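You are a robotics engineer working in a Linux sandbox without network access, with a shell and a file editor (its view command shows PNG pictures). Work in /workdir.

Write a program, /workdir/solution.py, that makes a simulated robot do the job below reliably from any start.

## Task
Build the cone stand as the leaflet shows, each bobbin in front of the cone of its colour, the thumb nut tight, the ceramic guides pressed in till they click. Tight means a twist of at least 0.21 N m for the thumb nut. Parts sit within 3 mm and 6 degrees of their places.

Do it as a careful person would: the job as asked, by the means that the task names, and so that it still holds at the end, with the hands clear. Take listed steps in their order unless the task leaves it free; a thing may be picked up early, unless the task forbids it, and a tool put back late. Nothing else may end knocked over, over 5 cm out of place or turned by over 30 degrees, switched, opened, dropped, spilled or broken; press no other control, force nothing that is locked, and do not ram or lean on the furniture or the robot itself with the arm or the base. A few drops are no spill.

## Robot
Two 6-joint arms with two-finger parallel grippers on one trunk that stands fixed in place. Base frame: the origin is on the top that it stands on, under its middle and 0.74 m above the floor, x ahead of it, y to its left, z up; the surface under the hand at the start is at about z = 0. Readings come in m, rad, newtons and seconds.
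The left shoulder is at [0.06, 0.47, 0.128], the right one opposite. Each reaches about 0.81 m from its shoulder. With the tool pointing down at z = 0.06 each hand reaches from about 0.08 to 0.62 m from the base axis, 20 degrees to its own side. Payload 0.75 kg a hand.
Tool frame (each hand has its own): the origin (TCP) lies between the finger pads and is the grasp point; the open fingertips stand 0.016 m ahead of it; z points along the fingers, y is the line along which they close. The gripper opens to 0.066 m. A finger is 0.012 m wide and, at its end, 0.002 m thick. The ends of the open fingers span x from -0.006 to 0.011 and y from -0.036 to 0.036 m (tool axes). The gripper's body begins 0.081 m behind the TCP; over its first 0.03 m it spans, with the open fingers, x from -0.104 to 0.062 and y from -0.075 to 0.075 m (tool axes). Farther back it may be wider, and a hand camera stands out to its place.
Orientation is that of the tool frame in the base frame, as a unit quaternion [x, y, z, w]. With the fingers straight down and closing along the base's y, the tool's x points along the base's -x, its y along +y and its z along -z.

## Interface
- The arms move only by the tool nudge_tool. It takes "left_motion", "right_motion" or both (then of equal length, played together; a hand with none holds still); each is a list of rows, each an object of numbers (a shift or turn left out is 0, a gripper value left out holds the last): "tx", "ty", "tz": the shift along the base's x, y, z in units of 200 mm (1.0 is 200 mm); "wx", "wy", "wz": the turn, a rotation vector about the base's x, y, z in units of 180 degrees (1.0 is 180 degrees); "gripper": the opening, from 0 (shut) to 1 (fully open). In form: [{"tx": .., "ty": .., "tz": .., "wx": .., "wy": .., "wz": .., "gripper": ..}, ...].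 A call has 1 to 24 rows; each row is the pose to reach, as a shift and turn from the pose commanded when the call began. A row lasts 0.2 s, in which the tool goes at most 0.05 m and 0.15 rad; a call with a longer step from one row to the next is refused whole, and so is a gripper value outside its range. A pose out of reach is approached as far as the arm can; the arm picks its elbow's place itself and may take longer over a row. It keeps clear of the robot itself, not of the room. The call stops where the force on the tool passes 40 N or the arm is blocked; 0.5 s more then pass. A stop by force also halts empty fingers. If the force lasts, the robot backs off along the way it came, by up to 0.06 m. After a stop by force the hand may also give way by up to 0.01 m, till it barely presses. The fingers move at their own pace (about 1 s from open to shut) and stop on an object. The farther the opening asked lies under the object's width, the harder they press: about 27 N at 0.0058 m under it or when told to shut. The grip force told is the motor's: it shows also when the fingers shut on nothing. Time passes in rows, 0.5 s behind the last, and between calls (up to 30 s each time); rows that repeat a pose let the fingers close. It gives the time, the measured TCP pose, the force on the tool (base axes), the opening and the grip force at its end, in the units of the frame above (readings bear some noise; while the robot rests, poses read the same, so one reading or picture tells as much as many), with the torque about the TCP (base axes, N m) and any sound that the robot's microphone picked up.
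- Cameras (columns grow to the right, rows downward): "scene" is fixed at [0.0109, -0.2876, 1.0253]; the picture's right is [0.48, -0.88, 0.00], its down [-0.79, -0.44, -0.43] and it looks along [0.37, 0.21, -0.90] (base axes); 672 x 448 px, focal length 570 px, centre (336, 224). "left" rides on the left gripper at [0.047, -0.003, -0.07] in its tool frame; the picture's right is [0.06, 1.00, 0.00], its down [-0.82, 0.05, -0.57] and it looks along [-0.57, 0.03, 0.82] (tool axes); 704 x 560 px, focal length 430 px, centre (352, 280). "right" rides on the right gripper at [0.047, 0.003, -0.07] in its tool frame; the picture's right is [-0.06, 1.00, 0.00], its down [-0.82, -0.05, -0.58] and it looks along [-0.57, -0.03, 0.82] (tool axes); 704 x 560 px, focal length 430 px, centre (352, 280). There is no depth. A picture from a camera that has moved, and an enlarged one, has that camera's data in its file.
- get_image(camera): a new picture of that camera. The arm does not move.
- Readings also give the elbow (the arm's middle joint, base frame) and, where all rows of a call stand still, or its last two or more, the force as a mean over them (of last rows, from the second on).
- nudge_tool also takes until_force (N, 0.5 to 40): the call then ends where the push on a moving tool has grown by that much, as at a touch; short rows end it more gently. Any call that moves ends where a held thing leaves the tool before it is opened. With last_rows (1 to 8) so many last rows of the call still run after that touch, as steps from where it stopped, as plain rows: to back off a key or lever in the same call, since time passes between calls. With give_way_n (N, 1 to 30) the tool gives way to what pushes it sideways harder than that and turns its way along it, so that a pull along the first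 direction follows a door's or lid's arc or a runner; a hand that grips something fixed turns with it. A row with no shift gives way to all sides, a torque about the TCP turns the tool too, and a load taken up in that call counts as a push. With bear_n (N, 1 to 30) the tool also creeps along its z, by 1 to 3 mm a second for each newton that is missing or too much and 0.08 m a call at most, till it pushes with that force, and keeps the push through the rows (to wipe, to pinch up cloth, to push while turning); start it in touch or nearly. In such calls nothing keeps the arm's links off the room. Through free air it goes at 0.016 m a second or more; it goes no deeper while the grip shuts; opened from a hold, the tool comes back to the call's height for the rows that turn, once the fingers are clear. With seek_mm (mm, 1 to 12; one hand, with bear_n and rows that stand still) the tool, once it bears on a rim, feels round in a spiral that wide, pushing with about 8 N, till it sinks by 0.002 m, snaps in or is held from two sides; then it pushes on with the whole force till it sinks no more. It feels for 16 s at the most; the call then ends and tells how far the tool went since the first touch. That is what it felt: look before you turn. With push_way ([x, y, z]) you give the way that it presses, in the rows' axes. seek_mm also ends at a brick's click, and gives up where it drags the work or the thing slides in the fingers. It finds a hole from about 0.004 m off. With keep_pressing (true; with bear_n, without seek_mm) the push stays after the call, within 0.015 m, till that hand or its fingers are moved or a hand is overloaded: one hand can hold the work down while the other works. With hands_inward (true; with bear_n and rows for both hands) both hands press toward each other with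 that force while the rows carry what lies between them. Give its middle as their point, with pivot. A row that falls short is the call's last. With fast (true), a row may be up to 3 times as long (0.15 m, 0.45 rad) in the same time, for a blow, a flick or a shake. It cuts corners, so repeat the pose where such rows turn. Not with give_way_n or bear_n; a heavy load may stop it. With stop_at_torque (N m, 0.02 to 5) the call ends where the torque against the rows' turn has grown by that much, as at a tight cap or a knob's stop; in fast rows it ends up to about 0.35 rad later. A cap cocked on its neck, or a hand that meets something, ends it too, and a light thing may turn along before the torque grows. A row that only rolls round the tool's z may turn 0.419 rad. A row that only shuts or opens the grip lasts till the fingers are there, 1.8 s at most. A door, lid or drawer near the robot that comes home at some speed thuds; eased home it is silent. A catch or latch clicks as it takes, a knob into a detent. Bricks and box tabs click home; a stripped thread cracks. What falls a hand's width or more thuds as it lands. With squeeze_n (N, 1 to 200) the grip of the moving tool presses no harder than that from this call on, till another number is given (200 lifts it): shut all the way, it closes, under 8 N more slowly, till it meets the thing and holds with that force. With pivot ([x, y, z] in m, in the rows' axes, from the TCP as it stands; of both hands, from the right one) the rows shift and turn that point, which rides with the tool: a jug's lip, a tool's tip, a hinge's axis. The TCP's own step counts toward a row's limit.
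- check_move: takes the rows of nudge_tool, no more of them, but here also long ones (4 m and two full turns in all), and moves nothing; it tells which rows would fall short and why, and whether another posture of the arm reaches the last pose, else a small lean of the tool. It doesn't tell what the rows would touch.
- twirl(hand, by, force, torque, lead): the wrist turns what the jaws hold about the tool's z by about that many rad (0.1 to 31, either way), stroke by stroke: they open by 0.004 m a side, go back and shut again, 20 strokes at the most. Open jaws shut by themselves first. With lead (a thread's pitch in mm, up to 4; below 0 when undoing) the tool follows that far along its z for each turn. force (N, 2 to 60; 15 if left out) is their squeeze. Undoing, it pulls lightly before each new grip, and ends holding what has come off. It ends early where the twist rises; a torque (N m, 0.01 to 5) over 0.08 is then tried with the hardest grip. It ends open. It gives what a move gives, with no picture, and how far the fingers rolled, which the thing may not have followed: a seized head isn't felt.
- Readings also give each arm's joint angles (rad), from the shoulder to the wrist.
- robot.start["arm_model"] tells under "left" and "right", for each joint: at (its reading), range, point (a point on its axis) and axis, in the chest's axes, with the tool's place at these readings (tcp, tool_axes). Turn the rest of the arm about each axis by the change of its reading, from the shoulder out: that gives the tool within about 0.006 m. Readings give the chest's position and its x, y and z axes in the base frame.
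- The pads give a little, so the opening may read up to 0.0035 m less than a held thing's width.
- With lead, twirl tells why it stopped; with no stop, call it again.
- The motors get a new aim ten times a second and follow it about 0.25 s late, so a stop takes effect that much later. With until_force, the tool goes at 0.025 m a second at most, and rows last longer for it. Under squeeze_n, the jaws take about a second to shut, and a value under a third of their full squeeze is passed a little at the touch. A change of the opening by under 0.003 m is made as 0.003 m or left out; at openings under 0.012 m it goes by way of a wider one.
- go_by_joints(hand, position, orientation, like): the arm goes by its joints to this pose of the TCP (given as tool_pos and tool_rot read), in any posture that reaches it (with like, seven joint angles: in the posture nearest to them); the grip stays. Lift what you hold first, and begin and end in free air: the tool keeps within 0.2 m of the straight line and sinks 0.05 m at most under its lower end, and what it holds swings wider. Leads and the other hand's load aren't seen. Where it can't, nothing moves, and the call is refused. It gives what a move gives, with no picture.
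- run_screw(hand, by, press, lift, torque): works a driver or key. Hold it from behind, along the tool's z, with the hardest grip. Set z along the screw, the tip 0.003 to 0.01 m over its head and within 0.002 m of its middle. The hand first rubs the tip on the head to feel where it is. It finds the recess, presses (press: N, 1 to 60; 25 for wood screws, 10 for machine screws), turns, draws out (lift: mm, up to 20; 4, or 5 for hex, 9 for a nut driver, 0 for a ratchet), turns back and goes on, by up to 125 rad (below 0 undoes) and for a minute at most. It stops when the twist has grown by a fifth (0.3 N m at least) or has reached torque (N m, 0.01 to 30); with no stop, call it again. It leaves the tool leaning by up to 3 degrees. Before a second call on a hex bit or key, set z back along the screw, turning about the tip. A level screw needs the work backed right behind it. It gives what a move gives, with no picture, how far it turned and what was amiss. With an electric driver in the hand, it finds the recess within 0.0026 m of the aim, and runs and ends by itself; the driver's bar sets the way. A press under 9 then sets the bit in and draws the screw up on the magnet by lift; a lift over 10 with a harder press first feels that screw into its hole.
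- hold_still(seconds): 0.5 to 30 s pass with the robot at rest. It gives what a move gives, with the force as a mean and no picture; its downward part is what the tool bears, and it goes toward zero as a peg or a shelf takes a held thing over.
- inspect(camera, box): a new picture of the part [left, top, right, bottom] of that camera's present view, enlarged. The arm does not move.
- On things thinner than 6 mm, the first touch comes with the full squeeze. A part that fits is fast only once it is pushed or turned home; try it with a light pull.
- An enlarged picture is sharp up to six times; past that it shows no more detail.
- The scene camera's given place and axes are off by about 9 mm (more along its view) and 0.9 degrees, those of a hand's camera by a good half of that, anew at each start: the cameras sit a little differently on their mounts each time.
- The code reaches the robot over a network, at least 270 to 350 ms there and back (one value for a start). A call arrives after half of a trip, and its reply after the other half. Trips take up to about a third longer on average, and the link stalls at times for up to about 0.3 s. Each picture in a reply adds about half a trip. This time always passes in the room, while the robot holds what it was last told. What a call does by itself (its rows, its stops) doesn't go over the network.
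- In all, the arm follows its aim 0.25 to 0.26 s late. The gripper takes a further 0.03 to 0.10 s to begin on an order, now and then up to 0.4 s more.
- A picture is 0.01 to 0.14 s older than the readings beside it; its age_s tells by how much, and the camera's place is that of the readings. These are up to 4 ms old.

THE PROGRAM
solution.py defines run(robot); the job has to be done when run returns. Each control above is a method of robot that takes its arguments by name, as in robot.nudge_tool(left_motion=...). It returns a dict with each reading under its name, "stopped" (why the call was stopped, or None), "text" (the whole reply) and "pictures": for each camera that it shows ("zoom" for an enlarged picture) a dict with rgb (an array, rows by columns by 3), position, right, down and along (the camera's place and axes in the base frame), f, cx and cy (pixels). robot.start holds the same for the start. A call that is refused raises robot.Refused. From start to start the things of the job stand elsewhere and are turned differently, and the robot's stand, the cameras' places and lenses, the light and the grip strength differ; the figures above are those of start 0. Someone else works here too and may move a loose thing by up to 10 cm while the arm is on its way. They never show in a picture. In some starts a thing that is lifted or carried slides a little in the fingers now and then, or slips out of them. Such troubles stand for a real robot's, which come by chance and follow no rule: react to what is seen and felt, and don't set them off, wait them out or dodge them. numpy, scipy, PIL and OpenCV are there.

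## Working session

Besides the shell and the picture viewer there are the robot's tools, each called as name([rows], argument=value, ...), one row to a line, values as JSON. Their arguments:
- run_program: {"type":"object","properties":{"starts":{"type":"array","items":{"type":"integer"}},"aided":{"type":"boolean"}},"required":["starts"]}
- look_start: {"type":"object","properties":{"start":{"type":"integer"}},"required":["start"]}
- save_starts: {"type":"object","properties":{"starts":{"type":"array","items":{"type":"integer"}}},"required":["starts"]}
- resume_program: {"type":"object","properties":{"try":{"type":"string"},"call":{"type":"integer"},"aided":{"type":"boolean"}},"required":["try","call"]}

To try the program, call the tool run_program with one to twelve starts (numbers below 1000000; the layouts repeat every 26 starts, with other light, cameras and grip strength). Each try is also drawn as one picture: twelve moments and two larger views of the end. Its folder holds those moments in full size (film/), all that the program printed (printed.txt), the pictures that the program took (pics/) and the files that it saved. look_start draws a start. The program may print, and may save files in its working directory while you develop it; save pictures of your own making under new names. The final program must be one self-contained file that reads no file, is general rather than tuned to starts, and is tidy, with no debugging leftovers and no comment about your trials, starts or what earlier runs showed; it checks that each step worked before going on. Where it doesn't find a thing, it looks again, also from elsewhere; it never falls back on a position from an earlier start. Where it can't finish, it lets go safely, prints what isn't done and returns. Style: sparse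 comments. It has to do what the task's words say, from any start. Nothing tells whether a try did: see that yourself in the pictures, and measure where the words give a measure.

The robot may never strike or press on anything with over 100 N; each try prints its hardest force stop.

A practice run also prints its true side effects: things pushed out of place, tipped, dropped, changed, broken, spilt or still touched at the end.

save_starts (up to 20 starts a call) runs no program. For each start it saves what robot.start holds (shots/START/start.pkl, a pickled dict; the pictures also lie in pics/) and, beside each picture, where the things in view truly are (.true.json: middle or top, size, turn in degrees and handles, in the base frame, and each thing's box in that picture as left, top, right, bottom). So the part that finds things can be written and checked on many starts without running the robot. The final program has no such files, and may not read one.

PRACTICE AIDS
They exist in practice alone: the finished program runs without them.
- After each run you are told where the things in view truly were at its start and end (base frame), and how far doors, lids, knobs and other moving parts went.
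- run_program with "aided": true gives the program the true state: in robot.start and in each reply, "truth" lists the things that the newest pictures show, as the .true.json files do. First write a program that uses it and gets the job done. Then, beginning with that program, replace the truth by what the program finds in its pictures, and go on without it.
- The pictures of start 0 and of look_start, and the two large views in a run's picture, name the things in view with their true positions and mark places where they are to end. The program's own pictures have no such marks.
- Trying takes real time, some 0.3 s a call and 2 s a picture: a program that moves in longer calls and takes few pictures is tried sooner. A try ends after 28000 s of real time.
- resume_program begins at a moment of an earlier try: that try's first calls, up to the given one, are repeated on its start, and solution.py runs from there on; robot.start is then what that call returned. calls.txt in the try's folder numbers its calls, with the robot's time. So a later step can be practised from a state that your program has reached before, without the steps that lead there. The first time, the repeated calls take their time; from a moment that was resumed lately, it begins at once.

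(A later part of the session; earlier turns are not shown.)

```bash
cd /workdir; cat src/h_find.py src/i_plan.py
```

```text
# ---------------------------------------------------------------- finding things

class Hunter(Hands):
    """Finds a thing in a picture, whichever way it lies."""

    def painted(self, view, thing):
        """How well each pixel meets the thing's colour; less where a known part shows."""
        tones = tone(np.exp(view.smooth) - 40) - self.wood[view.camera]
        taken = np.zeros((view.h, view.w), np.uint8)
        for other in self.known():
            P = apply(other.T, other.shape.skin)
            if not (other.large or other.sought) and ((P - view.T[:3, 3]) @ view.T[:3, 2] > 0.02).all():
                cv2.fillConvexPoly(taken, cv2.convexHull(np.rint(view.project(P)).astype(np.int32)), 1)
        names = [name for name in COLOURS[thing.kind] if thing.colour in (None, name)]
        return np.max([likeness(tones, thing.kind, name) for name in names], 0) * (1 - 0.7 * taken)

    def strange_edges(self, view):
        """The edges in the picture that no known thing accounts for."""
        P, tangent, _, _ = trace(view, [Body(t.shape, t.T) for t in self.known() if not t.sought], 2)
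        uv = view.project(P + spaced(-3, 3, 1)[:, None, None] * MM * tangent).reshape(-1, 2)
        x, y = np.rint(uv[view.clear(uv)]).astype(int).T
        expected = np.zeros((view.h, view.w), np.uint8)
        expected[y, x] = 1
        return (view.distances().min(0) == 0) & (cv2.dilate(expected, np.ones((7, 7), np.uint8)) == 0)

    def blobs(self, view, thing, centre, radius):
        """Points round a centre at which strange edges enclose the thing's colour, the likeliest first."""
        sums = cv2.integral(self.strange_edges(view) * cv2.dilate(self.painted(view, thing), np.ones((7, 7), np.uint8)))
        line = spaced(-radius, radius, 0.002)
        P = np.stack(np.meshgrid(line, line, 0.02), -1).reshape(-1, 3) + np.r_[centre[:2], 0]
        depth = (P - view.T[:3, 3]) @ view.T[:3, 2]
        keep = (depth > 0.05) & view.clear(view.project(P)) & (self.fixed_room(P) > -0.03)
        P, size = P[keep], thing.shape.radius * view.f / depth[keep]

        def within(share):
            (x0, y0), (x1, y1) = (np.clip(view.project(P) + side * share * size[:, None], 0, (view.w, view.h)).astype(int).T
                                  for side in (-1, 1))
            return (sums[y1, x1] - sums[y0, x1] - sums[y1, x0] + sums[y0, x0]) / size

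        score = within(0.6) / 3 + within(1.0) - within(1.6) / 3
        merit = np.minimum(score, 5 + 0.1 * score) / (1 + np.linalg.norm(P[:, :2] - centre[:2], axis=1) / 0.2)
        for _ in range(3):
            if len(P) and score[merit.argmax()] > 0.8:
                point = P[merit.argmax()]
                yield point
                score, merit = np.array([score, merit]) * (np.linalg.norm(P - point, axis=1) > 1.2 * thing.shape.radius)

    def perch(self, thing, R, eye, point):
        """The lowest pose with these axes that has its middle on a line of sight and does not cut into other things."""
        skin = (thing.shape.skin[::len(thing.shape.skin) // 80 + 1] - thing.shape.centre) @ R.T

        def middle(level):
            return eye + (point - eye) * (level - skin[:, 2].min() - eye[2]) / (point[2] - eye[2])

        level = 0.0
        for _ in range(8):
            room = self.room(middle(level) + skin)
            if room > -0.5 * MM:
                return pose(middle(level) - R @ thing.shape.centre, R)
            level -= room
        return pose(middle(self.level_at(*point[:2])) - R @ thing.shape.centre, R)

    def attitudes(self, thing, leaning):
        """The ways in which a part may rest on a level, or else lean on something."""
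        tilts = TILTS.get(thing.kind, (0,))
        if leaning:
            tilts = [t for t in range(0, 181 if 180 in tilts else 130, 20) if min(abs(t - rest) for rest in tilts) > 12]
        for tilt in np.array(tilts) * DEG:
            if thing.kind == 'guide arm':
                yield from (rot(EZ * h) @ rot(EX * tilt) for h in np.arange(0, 360 if tilt else 180, 6) * DEG if tilt < 1.8)
            else:
                count = int(1 + np.sin(tilt) * (18 if leaning else 24 + thing.shape.radius / 0.003))
                yield from (rot(EZ * 2 * np.pi * k / count) @ rot(EY * tilt) for k in range(count))

    def guesses(self, view, thing, poses, tile, width):
        """The few poses near these that suit the picture best, with their scores."""
        found, shape = [], thing.shape
        for score, T in scan(view, shape, poses, tile, width, self.painted(view, thing)):
            if len(found) == (4 if thing.large else 6) or score < max([0.6] + [0.75 * s for s, _ in found]):
                break
            way = 0 if thing.large or thing.kind == 'guide arm' else 2
            if not any(norm(apply(T, shape.centre) - apply(F, shape.centre)) < 0.3 * shape.radius
                       and angle_between(T[:3, way], F[:3, way]) < 0.55 for _, F in found):
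                found.append((score, T))
        if thing is self.base:
            found += [(score, T @ flat_pose(0, 0, 0, np.pi)) for score, T in found]
        return found

    def suppose(self, view, thing, T, cov):
        """Puts a thing where a picture suggests it, so that it shares the camera's error in the plane."""
        thing.put(T, cov)
        thing.tie(view.camera.motion(T[:3, 3]) * np.array([1, 1, 0, 0, 0, 1])[:, None])

    def credible(self, fit, thing):
        """A part has to show for the most part, with edges all round, and in free room."""
        body = fit.bodies[0]
        whole = trace(fit.view, [Body(body.shape, body.T)], whole=True)[2].sum()
        core = apply(body.T, body.shape.centre + 0.8 * (body.shape.skin - body.shape.centre))
        return body.weakest > 0.25 and body.seen > 0.5 * whole and self.room(core, ignore=[thing]) > -3 * MM

    def trials(self, view, thing, guesses, slacks):
        """Fits the thing at each guess within each slack: mm, degrees and a forfeit. Returns merit, start, doubt and fit."""
        view.T = view.camera.T
        others = [t for t in self.known() if t.large and self.in_view(view, t) > 0.1]
        tried = []
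        for (score, T), (shift, turn, forfeit) in product(guesses, slacks):
            prior = doubt(shift, turn, T[:3, :3] @ thing.shape.centre)
            self.suppose(view, thing, T, prior)
            fit = self.compare(view, [thing] + others).solve(2 if thing.large else 1, 0.7)
            self.convincing(fit, thing, fit.bodies[0], 1.0)
            colour, met = self.colour_of(fit, thing, fit.bodies[0])
            merit = thing.support - forfeit - 0.05 * (T[2, 2] < -0.5) - 1.5 / (fit.bodies[0].seen + 1)
            if met is not None and thing.colour in (None, colour) and (thing.large or self.credible(fit, thing)):
                tried.append((merit + 0.1 * score, (merit, T, prior, fit)))
        thing.known = False
        view.T = view.camera.T
        return [trial for _, trial in sorted(tried, key=lambda t: -t[0])]

    def try_large(self, view, thing, centre, radius):
        borders, span = spaced(-radius, radius, 0.12), HEADINGS[thing.kind] * DEG
        line, tile = (borders[1:] + borders[:-1]) / 2, borders[1] - borders[0]
        poses = [resting(thing.shape, heading, 0, centre[0] + a, centre[1] + b, 0) for a in line for b in line
                 if np.hypot(a, b) < radius + tile / 2 for heading in spaced(-span, span, 6 * DEG)]
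        return self.trials(view, thing, self.guesses(view, thing, poses, tile, 8), [((15, 15, 0), (0, 0, 5), 0)])

    def try_part(self, view, thing, point):
        """Tries all attitudes in an enlarged picture of a point; leaning ones only where no resting one suits well."""
        size = thing.shape.radius
        close = self.zoom(view, point, 1.2 * size + 0.012)
        eye, tried = close.T[:3, 3], []
        for leaning, slacks in ((False, [((3, 3, 1.5), (0.5, 0.5, 8), 0), (4, 10, 0.1)]), (True, [(4, 12, 0.1)])):
            poses = [self.perch(thing, R, eye, point) for R in self.attitudes(thing, leaning)]
            width = 1.6 + (0.05 if leaning else 0.03) * size * close.f / norm(point - eye)
            tried += self.trials(close, thing, self.guesses(close, thing, poses, 0.012 + 0.6 * size, width), slacks)
            tried.sort(key=lambda trial: -trial[0])
            if tried and tried[0][0] > 0.7:
                break
        return tried

    def hunt(self, view, thing, centre, radius):
        """Looks for a thing round a centre. Where it isn't found, the belief stays as it was."""
        before = thing.known, thing.parent, thing.local, self.belief.P.copy()
        thing.known, view.T, centre = False, view.camera.T, np.asarray(centre)
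        if thing.large:
            attempts = [self.try_large(view, thing, centre, radius)]
        else:
            attempts = (self.try_part(view, thing, point) for point in self.blobs(view, thing, centre, radius))
        for tried in attempts:
            if tried and tried[0][0] > 0.55:
                _, T, prior, fit = tried[0]
                thing.colour, thing.sought = self.colour_of(fit, thing, fit.bodies[0])[0], False
                self.suppose(fit.view, thing, T, prior)
                self.accept(fit)
                self.back = max(self.back, apply(thing.T, thing.shape.skin)[:, 0].max() + 0.005)
                return True
        thing.known, thing.parent, thing.local, self.belief.P = before
        return False


class Finder(Hunter):
    """Moves the cameras till things are found."""

    SURVEY_LEVEL = 0.26
    TABLE = [(x, y) for x in (0.16, 0.31, 0.46) for y in spaced(-0.56, 0.56, 0.16)]

    def park(self, arm):
        if not arm.parked:
            place = arm.shoulder * (1, 0.9, 0) + (0.17, 0, self.SURVEY_LEVEL)
            self.travel(arm, pose(place, hand_axes(0.0)), arm.FULL)
            arm.parked = True

    def use(self, arm):
        """Gets the other arm out of the way."""
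        self.park(self.left if arm is self.right else self.right)

    def view_of(self, arm, target, distance, nth=0):
        """Takes the camera to the nth handiest place before a target and refreshes all that it shows."""
        self.use(arm)
        for n, T in enumerate(self.viewpoints(arm, np.asarray(target, float), distance)):
            if nth <= n < nth + 4:
                try:
                    self.travel(arm, T, arm.FULL)
                except NoWay:
                    continue
                return self.refresh(arm)
        return None

    def refresh(self, arm):
        """Looks, and follows up loose things that have been moved."""
        view = self.look(arm)
        view.shown, missing = self.track(view)
        if [thing for thing in missing if thing.large and self.follow_up(view, thing)]:
            view.shown, missing = self.track(view)
        for thing in missing:
            self.follow_up(view, thing)
        return view

    def follow_up(self, view, thing):
        near = thing.large or norm(thing.middle - view.T[:3, 3]) < 0.4
        free = not (thing.fitted or thing.sought or any(thing is arm.load for arm in self.arms))
        return near and free and self.in_view(view, thing) > 0.6 and self.look_round(view, thing)

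    def look_round(self, view, thing):
        """Hunts in this view round the place where the thing last was."""
        thing.sought = True
        if self.hunt(view, thing, thing.middle, 0.12 if thing.large else 0.16):
            view.shown.append(thing)
        return thing in view.shown

    def search(self, thing, centre):
        """Looks over the table, outwards from a centre, and then once more from other sides."""
        thing.known = False
        places = [centre[:2]] + sorted(self.TABLE, key=lambda p: norm(p - np.array(centre[:2])))
        for nth in (0, 3):
            for x, y in places:
                arm = self.left if y > 0.1 else self.right if y < -0.1 else thing.arm
                view = self.view_of(arm, (x, y, 0), 0.37 if thing.large else 0.28, nth)
                if view and self.hunt(view, thing, (x, y), 0.17):
                    view.shown.append(thing)
                    return view
        raise Lost(f'the {thing.kind} is nowhere to be seen')

    def locate(self, thing):
        """Gets a fresh view of a thing, wherever it now is."""
        y = thing.middle[1]
        arm = self.left if y > 0.1 else self.right if y < -0.2 else thing.arm
        for distance, nth in product((0.33,) if thing.large else (0.22, 0.33), (0, 3)):
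            view = self.view_of(arm, thing.middle, distance, nth)
            if view and (thing in view.shown or self.look_round(view, thing)):
                thing.sought = False
                return view
        return self.search(thing, thing.middle)

    def calibrate(self):
        for arm in self.arms:
            arm.follow(self.lifted(arm, arm.q, self.SURVEY_LEVEL) or [arm.q], arm.FULL)
        for arm in self.arms:
            if not self.find_fingers(arm, self.picture(arm)):
                self.park(arm)
                if not self.find_fingers(arm, self.picture(arm)):
                    raise Lost(f'the {arm.name} camera does not show its fingers')

    def survey(self):
        self.calibrate()
        self.base.arm = self.right
        self.search(self.base, (0.35, -0.1))
        for arm, centre in ((self.right, (0.37, -0.37)), (self.left, (0.35, 0.2))):
            self.survey_tray(arm, centre)
            self.view_of(arm, (self.base.middle + 2 * self.trays[arm].middle) / 3 * (1, 1, 0), 0.3, 1)

    def survey_tray(self, arm, centre):
        tray = self.trays[arm]
        tray.arm = arm
        self.search(tray, centre)
        parts = []
        for kind, x, y, z, turn in TRAYS[tray.kind]:
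            part = self.add(kind)
            part.arm, part.home = arm, (x, y, z)
            part.put(tray.T @ flat_pose(x * MM, y * MM, z * MM, turn * DEG),
                     doubt((1.5, 1.5, 0.5), (0.3, 0.3, 2 * (kind in HEADINGS))), tray)
            parts.append(part)
        view = self.view_of(arm, tray.at(20), 0.35)
        shown = view.shown if view else []
        for part in parts:
            if part not in shown:
                shown += self.locate(part).shown
# ---------------------------------------------------------------- choosing holds

def heading_of(tool):
    return float(np.arctan2(-tool[0, 1], tool[1, 1]))


def hold_on(part, R, upturned):
    """The tool's pose in the part's axes. The nut is held on the wrist's axis."""
    height = UPTURNED[part.kind] if upturned and part.kind in UPTURNED else HOLDS[part.kind][0]
    return pose(EZ * height * MM - R @ (TIP * (part.kind != 'nut', 1, 1)), R)


class Seat:
    """Where a part goes on its parent. It meets the parent `entry` above that and is let go `drop` above; in mm."""

    def __init__(self, parent, x, y, z, entry, drop=0.0):
        self.parent, self.local = parent, pose(np.array([x, y, z]) * MM)
        self.entry, self.drop = entry * MM, drop * MM

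    def at(self, height=0.0):
        return self.parent.T @ self.local @ pose(EZ * height)

    def offset(self, part):
        return apply(inv(self.at()), part.T[:3, 3])

    def turn(self, part):
        """By how much the part is turned in the seat, where that makes a difference."""
        period = HOLDS[part.kind][2] * DEG
        return wrap(yaw_of(inv(self.at()) @ part.T), period) if period else 0.0

    def has(self, part):
        lean = angle_between(part.axis, self.at()[:3, 2])
        offset = self.offset(part)
        return norm(offset) < 2.6 * MM and norm(offset[:2]) < 1.8 * MM and max(lean, abs(self.turn(part))) < 5.5 * DEG


class Spot:
    """A free place to lay a part down."""

    def __init__(self, T, drop=0.0):
        self.T, self.entry, self.drop = T, drop + 0.02, drop

    def at(self, height=0.0):
        return raised(self.T, height)


class Planner(Finder):
    """Chooses how to hold things. A hold that leaves no room for error costs more than is fair."""

    FAIR = 3.5

    def rough_cost(self, arm, tool, rise):
        stretch = max(arm.stretch(tool), arm.stretch(raised(tool, rise)))
        if stretch > 0.588 or tool[2, 2] > -0.45 or abs(tool[2, 1]) > 0.55:
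            return np.inf
        away = abs(wrap(heading_of(tool) - arm.bearing(tool[:3, 3])))
        return (0.5 * np.arccos(min(-tool[2, 2], 1)) + abs(tool[2, 1]) + 0.4 * away + 25 * max(stretch - 0.55, 0)
                + self.FAIR * (stretch > 0.582))

    def tight_cost(self, arm, thing, tool, rise, opening):
        """How cramped a grasp is; infinite where the hand can't get there and straight up from there."""
        body = self.room(apply(tool, BODY_POINTS), ignore=[thing])
        tips = self.room(apply(tool, hand_points(opening)[0][len(BODY_POINTS):]), ignore=[thing])
        q = arm.joints_for(tool) if body > 4 * MM and tips > -0.5 * MM else None
        if q is None or arm.joints_for(raised(tool, rise), q) is None:
            return np.inf
        if any(self.hand_room(arm, raised(tool, h), opening, [thing], q) < -0.5 * MM for h in spaced(0, rise, 0.025)):
            return np.inf
        marginal = body < 8 * MM or q[4] < 0.4 or np.abs(arm.limits - q[:, None]).min() < 0.16
        return (0.3 * max(2 - tips / MM, 0) + 0.06 * max(25 - body / MM, 0) + self.FAIR * marginal + self.ill_luck(tool)
                + 3 * max(0.8 - q[4], 0) + 3 * max(q[4] - 2.0, 0) + 2 * max(abs(q[5]) - 2.6, 0))

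    def cheapest(self, arm, thing, T, holds, rise, opening, bound=np.inf):
        """The cost and the best of these holds on a thing at T, if it beats the bound."""
        best = None
        for rough, hold in sorted(((self.rough_cost(arm, T @ h, rise), h) for h in holds), key=lambda c: c[0]):
            if rough >= bound:
                break
            cost = rough + self.tight_cost(arm, thing, T @ hold, rise, min(opening, arm.FULL))
            if cost < bound:
                bound, best = cost, hold
        return (np.inf if best is None else bound), best

    def holds_round(self, part, T, hold):
        """The holds that are the same as this one, as the part looks the same when turned."""
        period = HOLDS[part.kind][2]
        level = 0 if period else np.arctan2(T[2, 1], T[2, 0]) - np.arctan2(hold[1, 1], hold[0, 1]) + np.pi / 2
        return [flat_pose(0, 0, 0, level + a) @ hold for a in np.arange(0, 360, period or 15) * DEG]

    def way_in(self, arm, part, hold, seat, bound=np.inf):
        T = seat.at(seat.drop)
        return self.cheapest(arm, part, T, self.holds_round(part, T, hold), seat.entry - seat.drop + 0.02,
                             (HOLDS[part.kind][1] + 6) * MM, bound)

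    def plan(self, arm, part, T, seat, most):
        """A hold that serves both for taking the part at T and for seating it, or None."""
        leans = [angle_between(pose_[:3, 2], EZ) for pose_ in (T, seat.at())]
        tilts = np.arange(-172.5, 181, 7.5) * DEG
        seated = isinstance(seat, Seat)
        if seated and part.kind == 'nut':
            tilts = tilts[np.abs(tilts) < 10 * DEG]

        def awkward(tilt):
            """The nut is best turned upright, and the camera has to see a part from the side."""
            return seated * (8 * abs(tilt) if part.kind == 'nut' else np.clip(-5 * tilt, 0, 1))

        def least(tilt):
            return 0.5 * sum(abs(abs(tilt) - lean) for lean in leans) + awkward(tilt)

        rise = self.rise(part, T)
        for spare in (12, 7):
            bound, best = most, None
            for tilt in sorted(tilts, key=least):
                if least(tilt) >= bound or max(abs(abs(tilt) - lean) for lean in leans) > 63 * DEG:
                    continue
                holds = self.holds_round(part, T, hold_on(part, hand_axes(0.0, tilt), T[2, 2] < -0.7))
                cost, hold = self.cheapest(arm, part, T, holds, rise, (HOLDS[part.kind][1] + spare) * MM, bound)
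                if hold is not None:
                    cost += awkward(tilt)
                    cost += self.way_in(arm, part, hold, seat, bound - cost)[0]
                    if cost < bound:
                        bound, best = cost, (hold, spare * MM)
            if best:
                return best
        return None

    def rise(self, part, T):
        """How far the part has to be lifted to come free."""
        P = apply(T, part.shape.skin)
        return next((h for h in spaced(0.045, 0.125, 0.01) if self.room(P + EZ * h, ignore=[part]) > 0.008), 0.045)

    def places(self, arm, part):
        """Free places on the trays or the table with room for the part, the handiest first."""
        grid = [(x, y) for x in spaced(0.15, 0.42, 0.03) for y in spaced(-0.57, 0.33, 0.03)]
        size = min(norm(part.shape.high - part.shape.low) / 2 + 0.015, 0.06)
        disc = np.array([(r * np.cos(a), r * np.sin(a)) for r in spaced(0, size, 0.01) for a in spaced(0, 6, 0.4)])
        given = []
        for place in sorted(np.array(grid), key=lambda p: abs(norm(p - arm.shoulder[:2]) - 0.36) + 0.1 * abs(p[1])):
            level = self.level_at(*place)
            if (all(norm(place - other) > 0.07 for other in given)
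                    and self.room(np.c_[place + disc, np.full(len(disc), level + 3 * MM)], ignore=[part]) > 2.5 * MM
                    and all(abs(self.level_at(*p) - level) < MM for p in place + disc[-16:])):
                given.append(place)
                yield (*place, level)

    def standing(self, arm, part, place, drop=0.0):
        return [] if part.kind in SLENDER else [Spot(resting(part.shape, arm.bearing(place), 0, *place), drop)]

    def lying(self, arm, part, place, drop=0.0):
        poses = [resting(part.shape, arm.bearing(place) + turn * DEG, tilt * DEG, *place)
                 for tilt in TILTS.get(part.kind, ()) if 80 < tilt < 180 for turn in (180, 0, 90, -90)]
        return [Spot(T, drop) for T in poses if self.room(apply(raised(T, 0.008), part.shape.skin), ignore=[part]) > 0.007]

    def stopovers(self, part, seat, most):
        """Spots from which the part can go on: standing ones, then lying ones."""
        arm, upright = part.arm, []
        for place in islice(self.places(arm, part), 4):
            for spot in self.standing(arm, part, place):
                if self.plan(arm, part, spot.T, seat, most):
                    upright.append(spot)
                    yield spot
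        for place in islice(self.places(arm, part), 4 * (part.axis[2] < 0.7)):
            for spot in self.lying(arm, part, place)[:2]:
                if any(self.plan(arm, part, spot.T, goal, most) for goal in upright[:1] + [seat]):
                    yield spot

    def choose(self, part, seat, fussy):
        """The arm, hold and goal for the part's next trip: straight to its seat, or to a spot from which it can get there."""
        arms = sorted(self.arms, key=lambda arm: arm is not part.arm)
        for most in (self.FAIR, np.inf) if fussy else (np.inf,):
            for arm in arms[:1 if part.kind == 'nut' else 2]:
                plan = self.plan(arm, part, part.T, seat, most)
                if plan:
                    return arm, plan, seat
            for spot in self.stopovers(part, seat, most):
                for arm in arms:
                    plan = self.plan(arm, part, part.T, spot, most)
                    if plan:
                        return arm, plan, spot
        raise NoWay(f'no hand can get at the {part.kind}')
```

```bash
cd /workdir; cat src/j_handle.py
```

```text
# ---------------------------------------------------------------- handling things

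class Handler(Planner):
    """Picks things up and sets them into their seats."""

    def __init__(self, robot):
        super().__init__(robot)
        self.worker, self.origin = self.right, None

    def glance(self, arm, thing, *slacks):
        """A close look, in which the thing has to show. It may have moved within the slacks, the least first."""
        view = self.look(arm)
        for slack in slacks or [None]:
            if slack is not None:
                self.recheck(view, thing, slack)
            shown, missing = self.track(view)
            if thing in shown:
                break
        else:
            raise Trouble(f'the {thing.kind} does not show where it should be')
        if self.base in missing and self.base.support < 0.3 < self.in_view(view, self.base):
            self.base.sought = True
            raise Trouble('the base does not show where it should be')

    def see_load(self, arm):
        """The load may have slid or turned between the fingers."""
        part = arm.load
        pivot = TIP - part.local[:3, 3]
        part.loosen(doubt((0.3, 0.05, 0.3), (0.1, 0.5, 0.1), pivot))
        self.glance(arm, part, doubt((4, 0.3, 4), (3, 12, 3), pivot), doubt((8, 0.5, 12), (5, 25, 5), pivot))

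    def jostle(self, thing):
        """What has been touched may have shifted within its play."""
        if thing.large:
            thing.loosen(doubt((0.2, 0.2, 0) if thing is self.base else (1, 1, 0), (0, 0, 0.2)))
        else:
            for other in self.known():
                if other is thing or other.parent is thing:
                    other.loosen(doubt(0.2, (0.4, 0.4, 1.2)))
            if thing.parent is not None:
                self.jostle(thing.parent)

    def lift(self, arm, height, opening=None):
        for share in (1, 0.6, 0.3):
            path = self.lifted(arm, arm.q, arm.tool[2, 3] + share * height)
            if path:
                return arm.follow(path, opening)
        return None

    def pick(self, arm, part, hold, spare):
        axes, rise = (part.T @ hold)[:3, :3], self.rise(part, part.T)
        slack = doubt((4, 4, 1), 3, part.T[:3, :3] @ part.shape.centre)

        def tool():
            return pose(apply(part.T, apply(hold, TIP)) - axes @ TIP, axes)

        above = max(apply(part.T, part.shape.skin)[:, 2].max() - apply(tool(), TIP)[2], 0) + 0.012
        self.use(arm)
        self.travel(arm, raised(tool(), above + 0.015), min(HOLDS[part.kind][1] * MM + spare + 2 * MM, arm.FULL))
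        self.glance(arm, part, slack)
        arm.settle(raised(tool(), above), 1.5 * MM)
        self.glance(arm, part, slack)
        arm.go(tool(), 0.012)
        if norm(gap(tool(), arm.tool)[:3]) > 5 * MM:
            raise Trouble(f'the fingers do not get round the {part.kind}')
        arm.settle(tool())
        self.origin = part.T, part.parent
        self.take_up(arm, part)
        self.jostle(self.origin[1] or self.trays[arm])
        self.lift(arm, rise)

    def take_up(self, arm, part):
        arm.grip(0, squeeze_n=SQUEEZE.get(part.kind, 200))
        if not arm.holds(part):
            raise Trouble(f'the fingers closed to {arm.opening / MM:.0f} mm on the {part.kind}')
        local = inv(arm.tool) @ part.T
        grip = apply(local, EZ * HOLDS[part.kind][0] * MM)
        local[1, 3] -= grip[1]
        part.reset(arm.hand, local, doubt((1, 0.3, 1), (1.5, 2, 1.5), grip * (1, 0, 1) - local[:3, 3]))
        if part.kind in SQUEEZE:
            part.shape = Squashed(part.shape, local[1, :3], arm.opening / HOLDS[part.kind][1] / MM)
        arm.load = part

    def aim(self, arm, seat, height, axes):
        """The tool pose, near these axes, that has the load in line with its seat and so far above it."""
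        part, target = arm.load, seat.at(height)
        R = axes @ part.local[:3, :3]
        R = turn_onto(R[:, 2], target[:3, 2]) @ R
        period = HOLDS[part.kind][2]
        if period:
            R = rot(target[:3, 2] * wrap(rotvec(target[:3, :3] @ R.T) @ target[:3, 2], period * DEG)) @ R
        return pose(target[:3, 3], R) @ inv(part.local)

    def bring(self, arm, seat):
        """Carries the load to just above a seat. Returns the hand's axes there."""
        part, axes = arm.load, None
        for _ in range(3):
            hold = inv(part.local)
            end = self.way_in(arm, part, hold, seat)[1]
            if end is None:
                raise NoWay(f'the {part.kind} cannot be set down as it is held')
            axes = (seat.at() @ end)[:3, :3]
            self.travel(arm, self.aim(arm, seat, seat.entry + 0.02, axes))
            self.see_load(arm)
            change = gap(inv(part.local), hold)
            if norm(change[:3]) < 4 * MM and norm(change[3:]) < 6 * DEG:
                break
        return axes

    def line_up(self, arm, seat, axes):
        for height in (6, 4, 6, 4):
            arm.go(self.aim(arm, seat, seat.entry + height * MM, axes), 0.008)
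            if norm(seat.offset(arm.load)[:2]) < 0.8 * MM:
                break

    def dip(self, arm, seat, axes, swirl):
        """Down into the seat; a swirl first rubs the load lightly round on the rim."""
        goals = [pose(swirl * min(3 * t, 1) * rot(EZ * 4 * np.pi * t)[0]) @ self.aim(arm, seat, seat.entry - 4 * MM * t, axes)
                 for t in np.linspace(0, 1, 17 if swirl else 0)]
        depth, path = max(seat.entry - 0.007, min(seat.drop, seat.entry - 0.006)), [arm.q]
        for goal in goals + [self.aim(arm, seat, depth, axes)]:
            path += arm.line(goal, path[-1], 0.004) or []
        arm.follow(path[1:] or path, learn=False)

    def mate(self, arm, seat):
        """Feels the load into its seat: line up, dip in, and where it lands on a rim, look again."""
        part, axes = arm.load, self.bring(arm, seat)
        arm.go(self.aim(arm, seat, seat.entry + 0.01, axes), 0.008)
        for swirl in (0, 1.2, 0, 2, 1.2, 2.8, 2):
            self.see_load(arm)
            self.line_up(arm, seat, axes)
            self.dip(arm, seat, axes, swirl * MM)
            if seat.offset(part)[2] < seat.entry - 3 * MM:
                self.see_load(arm)
                if seat.offset(part)[2] < seat.entry - 2.5 * MM and self.slide_home(arm, seat, axes):
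                    return
            self.jostle(seat.parent)
            arm.go(self.aim(arm, seat, seat.entry + 0.008, axes), 0.008, learn=False)
        raise Trouble(f'the {part.kind} does not go in')

    def open_width(self, arm, part):
        return min((HOLDS[part.kind][1] + 6) * MM, arm.FULL)

    def lowest(self, arm, seat, axes):
        """The least height over its seat at which the load can be let go with room for the fingers."""
        opening = self.open_width(arm, arm.load)
        return next((height for height in spaced(seat.drop, seat.drop + 0.012, MM)
                     if self.hand_room(arm, self.aim(arm, seat, height, axes), opening) > 0.3 * seat.drop), seat.drop)

    def slide_home(self, arm, seat, axes):
        for extra in (0, 2, 5):
            low = self.lowest(arm, seat, axes)
            if seat.offset(arm.load)[2] < low + 1.5 * MM + 0.2 * seat.drop:
                return True
            arm.go(self.aim(arm, seat, low - extra * MM, axes), 0.01, learn=False)
            self.see_load(arm)
        return seat.offset(arm.load)[2] < self.lowest(arm, seat, axes) + 2.5 * MM

    def let_go(self, arm, T, cov, parent=None):
        part, arm.load = arm.load, None
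        for _ in range(3):
            arm.grip(self.open_width(arm, part))
            if arm.opening > self.open_width(arm, part) - 3 * MM:
                break
            arm.grip(0)
            self.lift(arm, 0.006)
        part.put(T, cov, parent)
        part.shape = SHAPES[part.kind]
        self.lift(arm, max(apply(T, part.shape.skin)[:, 2].max() - apply(arm.tool, TIP)[2], 0) + 0.02)

    def lay_down(self, arm, spot):
        part, axes = arm.load, self.bring(arm, spot)
        arm.go(self.aim(arm, spot, spot.drop + 6 * MM, axes), 0.01)
        arm.go(self.aim(arm, spot, spot.drop, axes), 0.004, learn=False)
        self.let_go(arm, raised(part.T, spot.T[2, 3] - part.T[2, 3]), doubt((2, 2, 1), 3))

    def put_aside(self, arm):
        """Puts the load back into its block, or down on any free place."""
        part = arm.load
        if part.kind in SLENDER:
            home = Seat(self.trays[part.arm], *part.home, SLENDER[part.kind])
            if self.way_in(arm, part, inv(part.local), home)[1] is not None:
                self.mate(arm, home)
                return self.release(arm, part, home)
        for drop in (0, 4 * MM, 10 * MM):
            for place in islice(self.places(arm, part), 8):
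                for spot in self.standing(arm, part, place, drop) + self.lying(arm, part, place, drop):
                    if self.way_in(arm, part, inv(part.local), spot)[1] is not None:
                        return self.lay_down(arm, spot)
        raise NoWay(f'there is no place to lay the {part.kind} down')

    def release(self, arm, part, seat):
        self.let_go(arm, seat.at() @ flat_pose(0, 0, 0, seat.turn(part)), doubt((0.3, 0.3, 1.5), 1.0), seat.parent)
        self.check_seated(arm, part, seat)

    def release_centred(self, arm, part, seat):
        """For a part with much play in its seat."""
        for _ in range(5):
            if norm(seat.offset(part)[:2]) < 0.8 * MM:
                break
            arm.go(self.aim(arm, seat, seat.drop, arm.tool[:3, :3]), 0.004, learn=False)
            self.see_load(arm)
        self.let_go(arm, seat.at() @ pose(seat.offset(part) * (1, 1, 0)), doubt(1.5, 1.0), seat.parent)
        self.check_seated(arm, part, seat)

    def check_seated(self, arm, part, seat):
        self.jostle(seat.parent)
        self.glance(arm, part, doubt((1, 1, 8), 4))
        if not seat.has(part):
            raise Trouble(f'the {part.kind} sits {norm(seat.offset(part)) / MM:.0f} mm off its place')

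    def note_loss(self, arm, seat):
        """A thing that has slipped out is first sought where it would fall to."""
        part, arm.load = arm.load, None
        part.shape = SHAPES[part.kind]
        x, y, _ = part.middle
        for T, parent in (self.origin, (seat.at(), seat.parent)):
            if norm(apply(T, part.shape.centre)[:2] - (x, y)) < 0.015:
                return part.put(T, doubt((2, 2, 3), 2), parent)
        part.put(resting(part.shape, 0, 0, x, y, self.level_at(x, y)), doubt(5, 5))
        part.known = False

    def recover(self, arm, part, seat):
        """Brings the hand back to free air, holding the part only if it truly is in the fingers."""
        if arm.load:
            arm.grip(0)
            if not arm.holds(part):
                self.note_loss(arm, seat)
        if arm.load:
            self.lift(arm, self.rise(part, part.T))
        else:
            arm.grip(min(max(arm.opening + 6 * MM, (HOLDS[part.kind][1] + 8) * MM), arm.FULL))
            self.lift(arm, 0.05)

    def fetch(self, part, seat):
        """Gets the part into a hand that can seat it. Returns that arm, or None where the part is in its seat."""
        for trip in range(5):
            self.locate(part)
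            if seat.has(part):
                return part.put(seat.at() @ flat_pose(0, 0, 0, seat.turn(part)), doubt(0.7, 1.0), seat.parent)
            arm, (hold, spare), goal = self.choose(part, seat, trip < 3)
            self.worker = arm
            self.pick(arm, part, hold, spare)
            if goal is seat:
                return arm
            self.lay_down(arm, goal)
        raise Trouble(f'the {part.kind} cannot be brought into reach')

    def fit_part(self, part, seat, finish):
        """Seats a part, taking it up again after any mishap."""
        failures, self.worker = 0, part.arm
        for _ in range(10):
            try:
                if self.base.sought:
                    self.locate(self.base)
                if self.worker.load and failures % 2 == 0:
                    self.put_aside(self.worker)
                arm = self.worker if self.worker.load else self.fetch(part, seat)
                if arm:
                    self.mate(arm, seat)
                    finish(arm, part, seat)
                part.fitted = True
                return
            except Trouble as trouble:
                print(f'{trouble}; trying again')
                self.barred.append(self.aimed)
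                failures = failures + 1 if self.worker.load else 0
                try:
                    self.recover(self.worker, part, seat)
                except Trouble:
                    self.recover(self.worker, part, seat)
        raise Lost(f'the {part.kind} could not be fitted')
```

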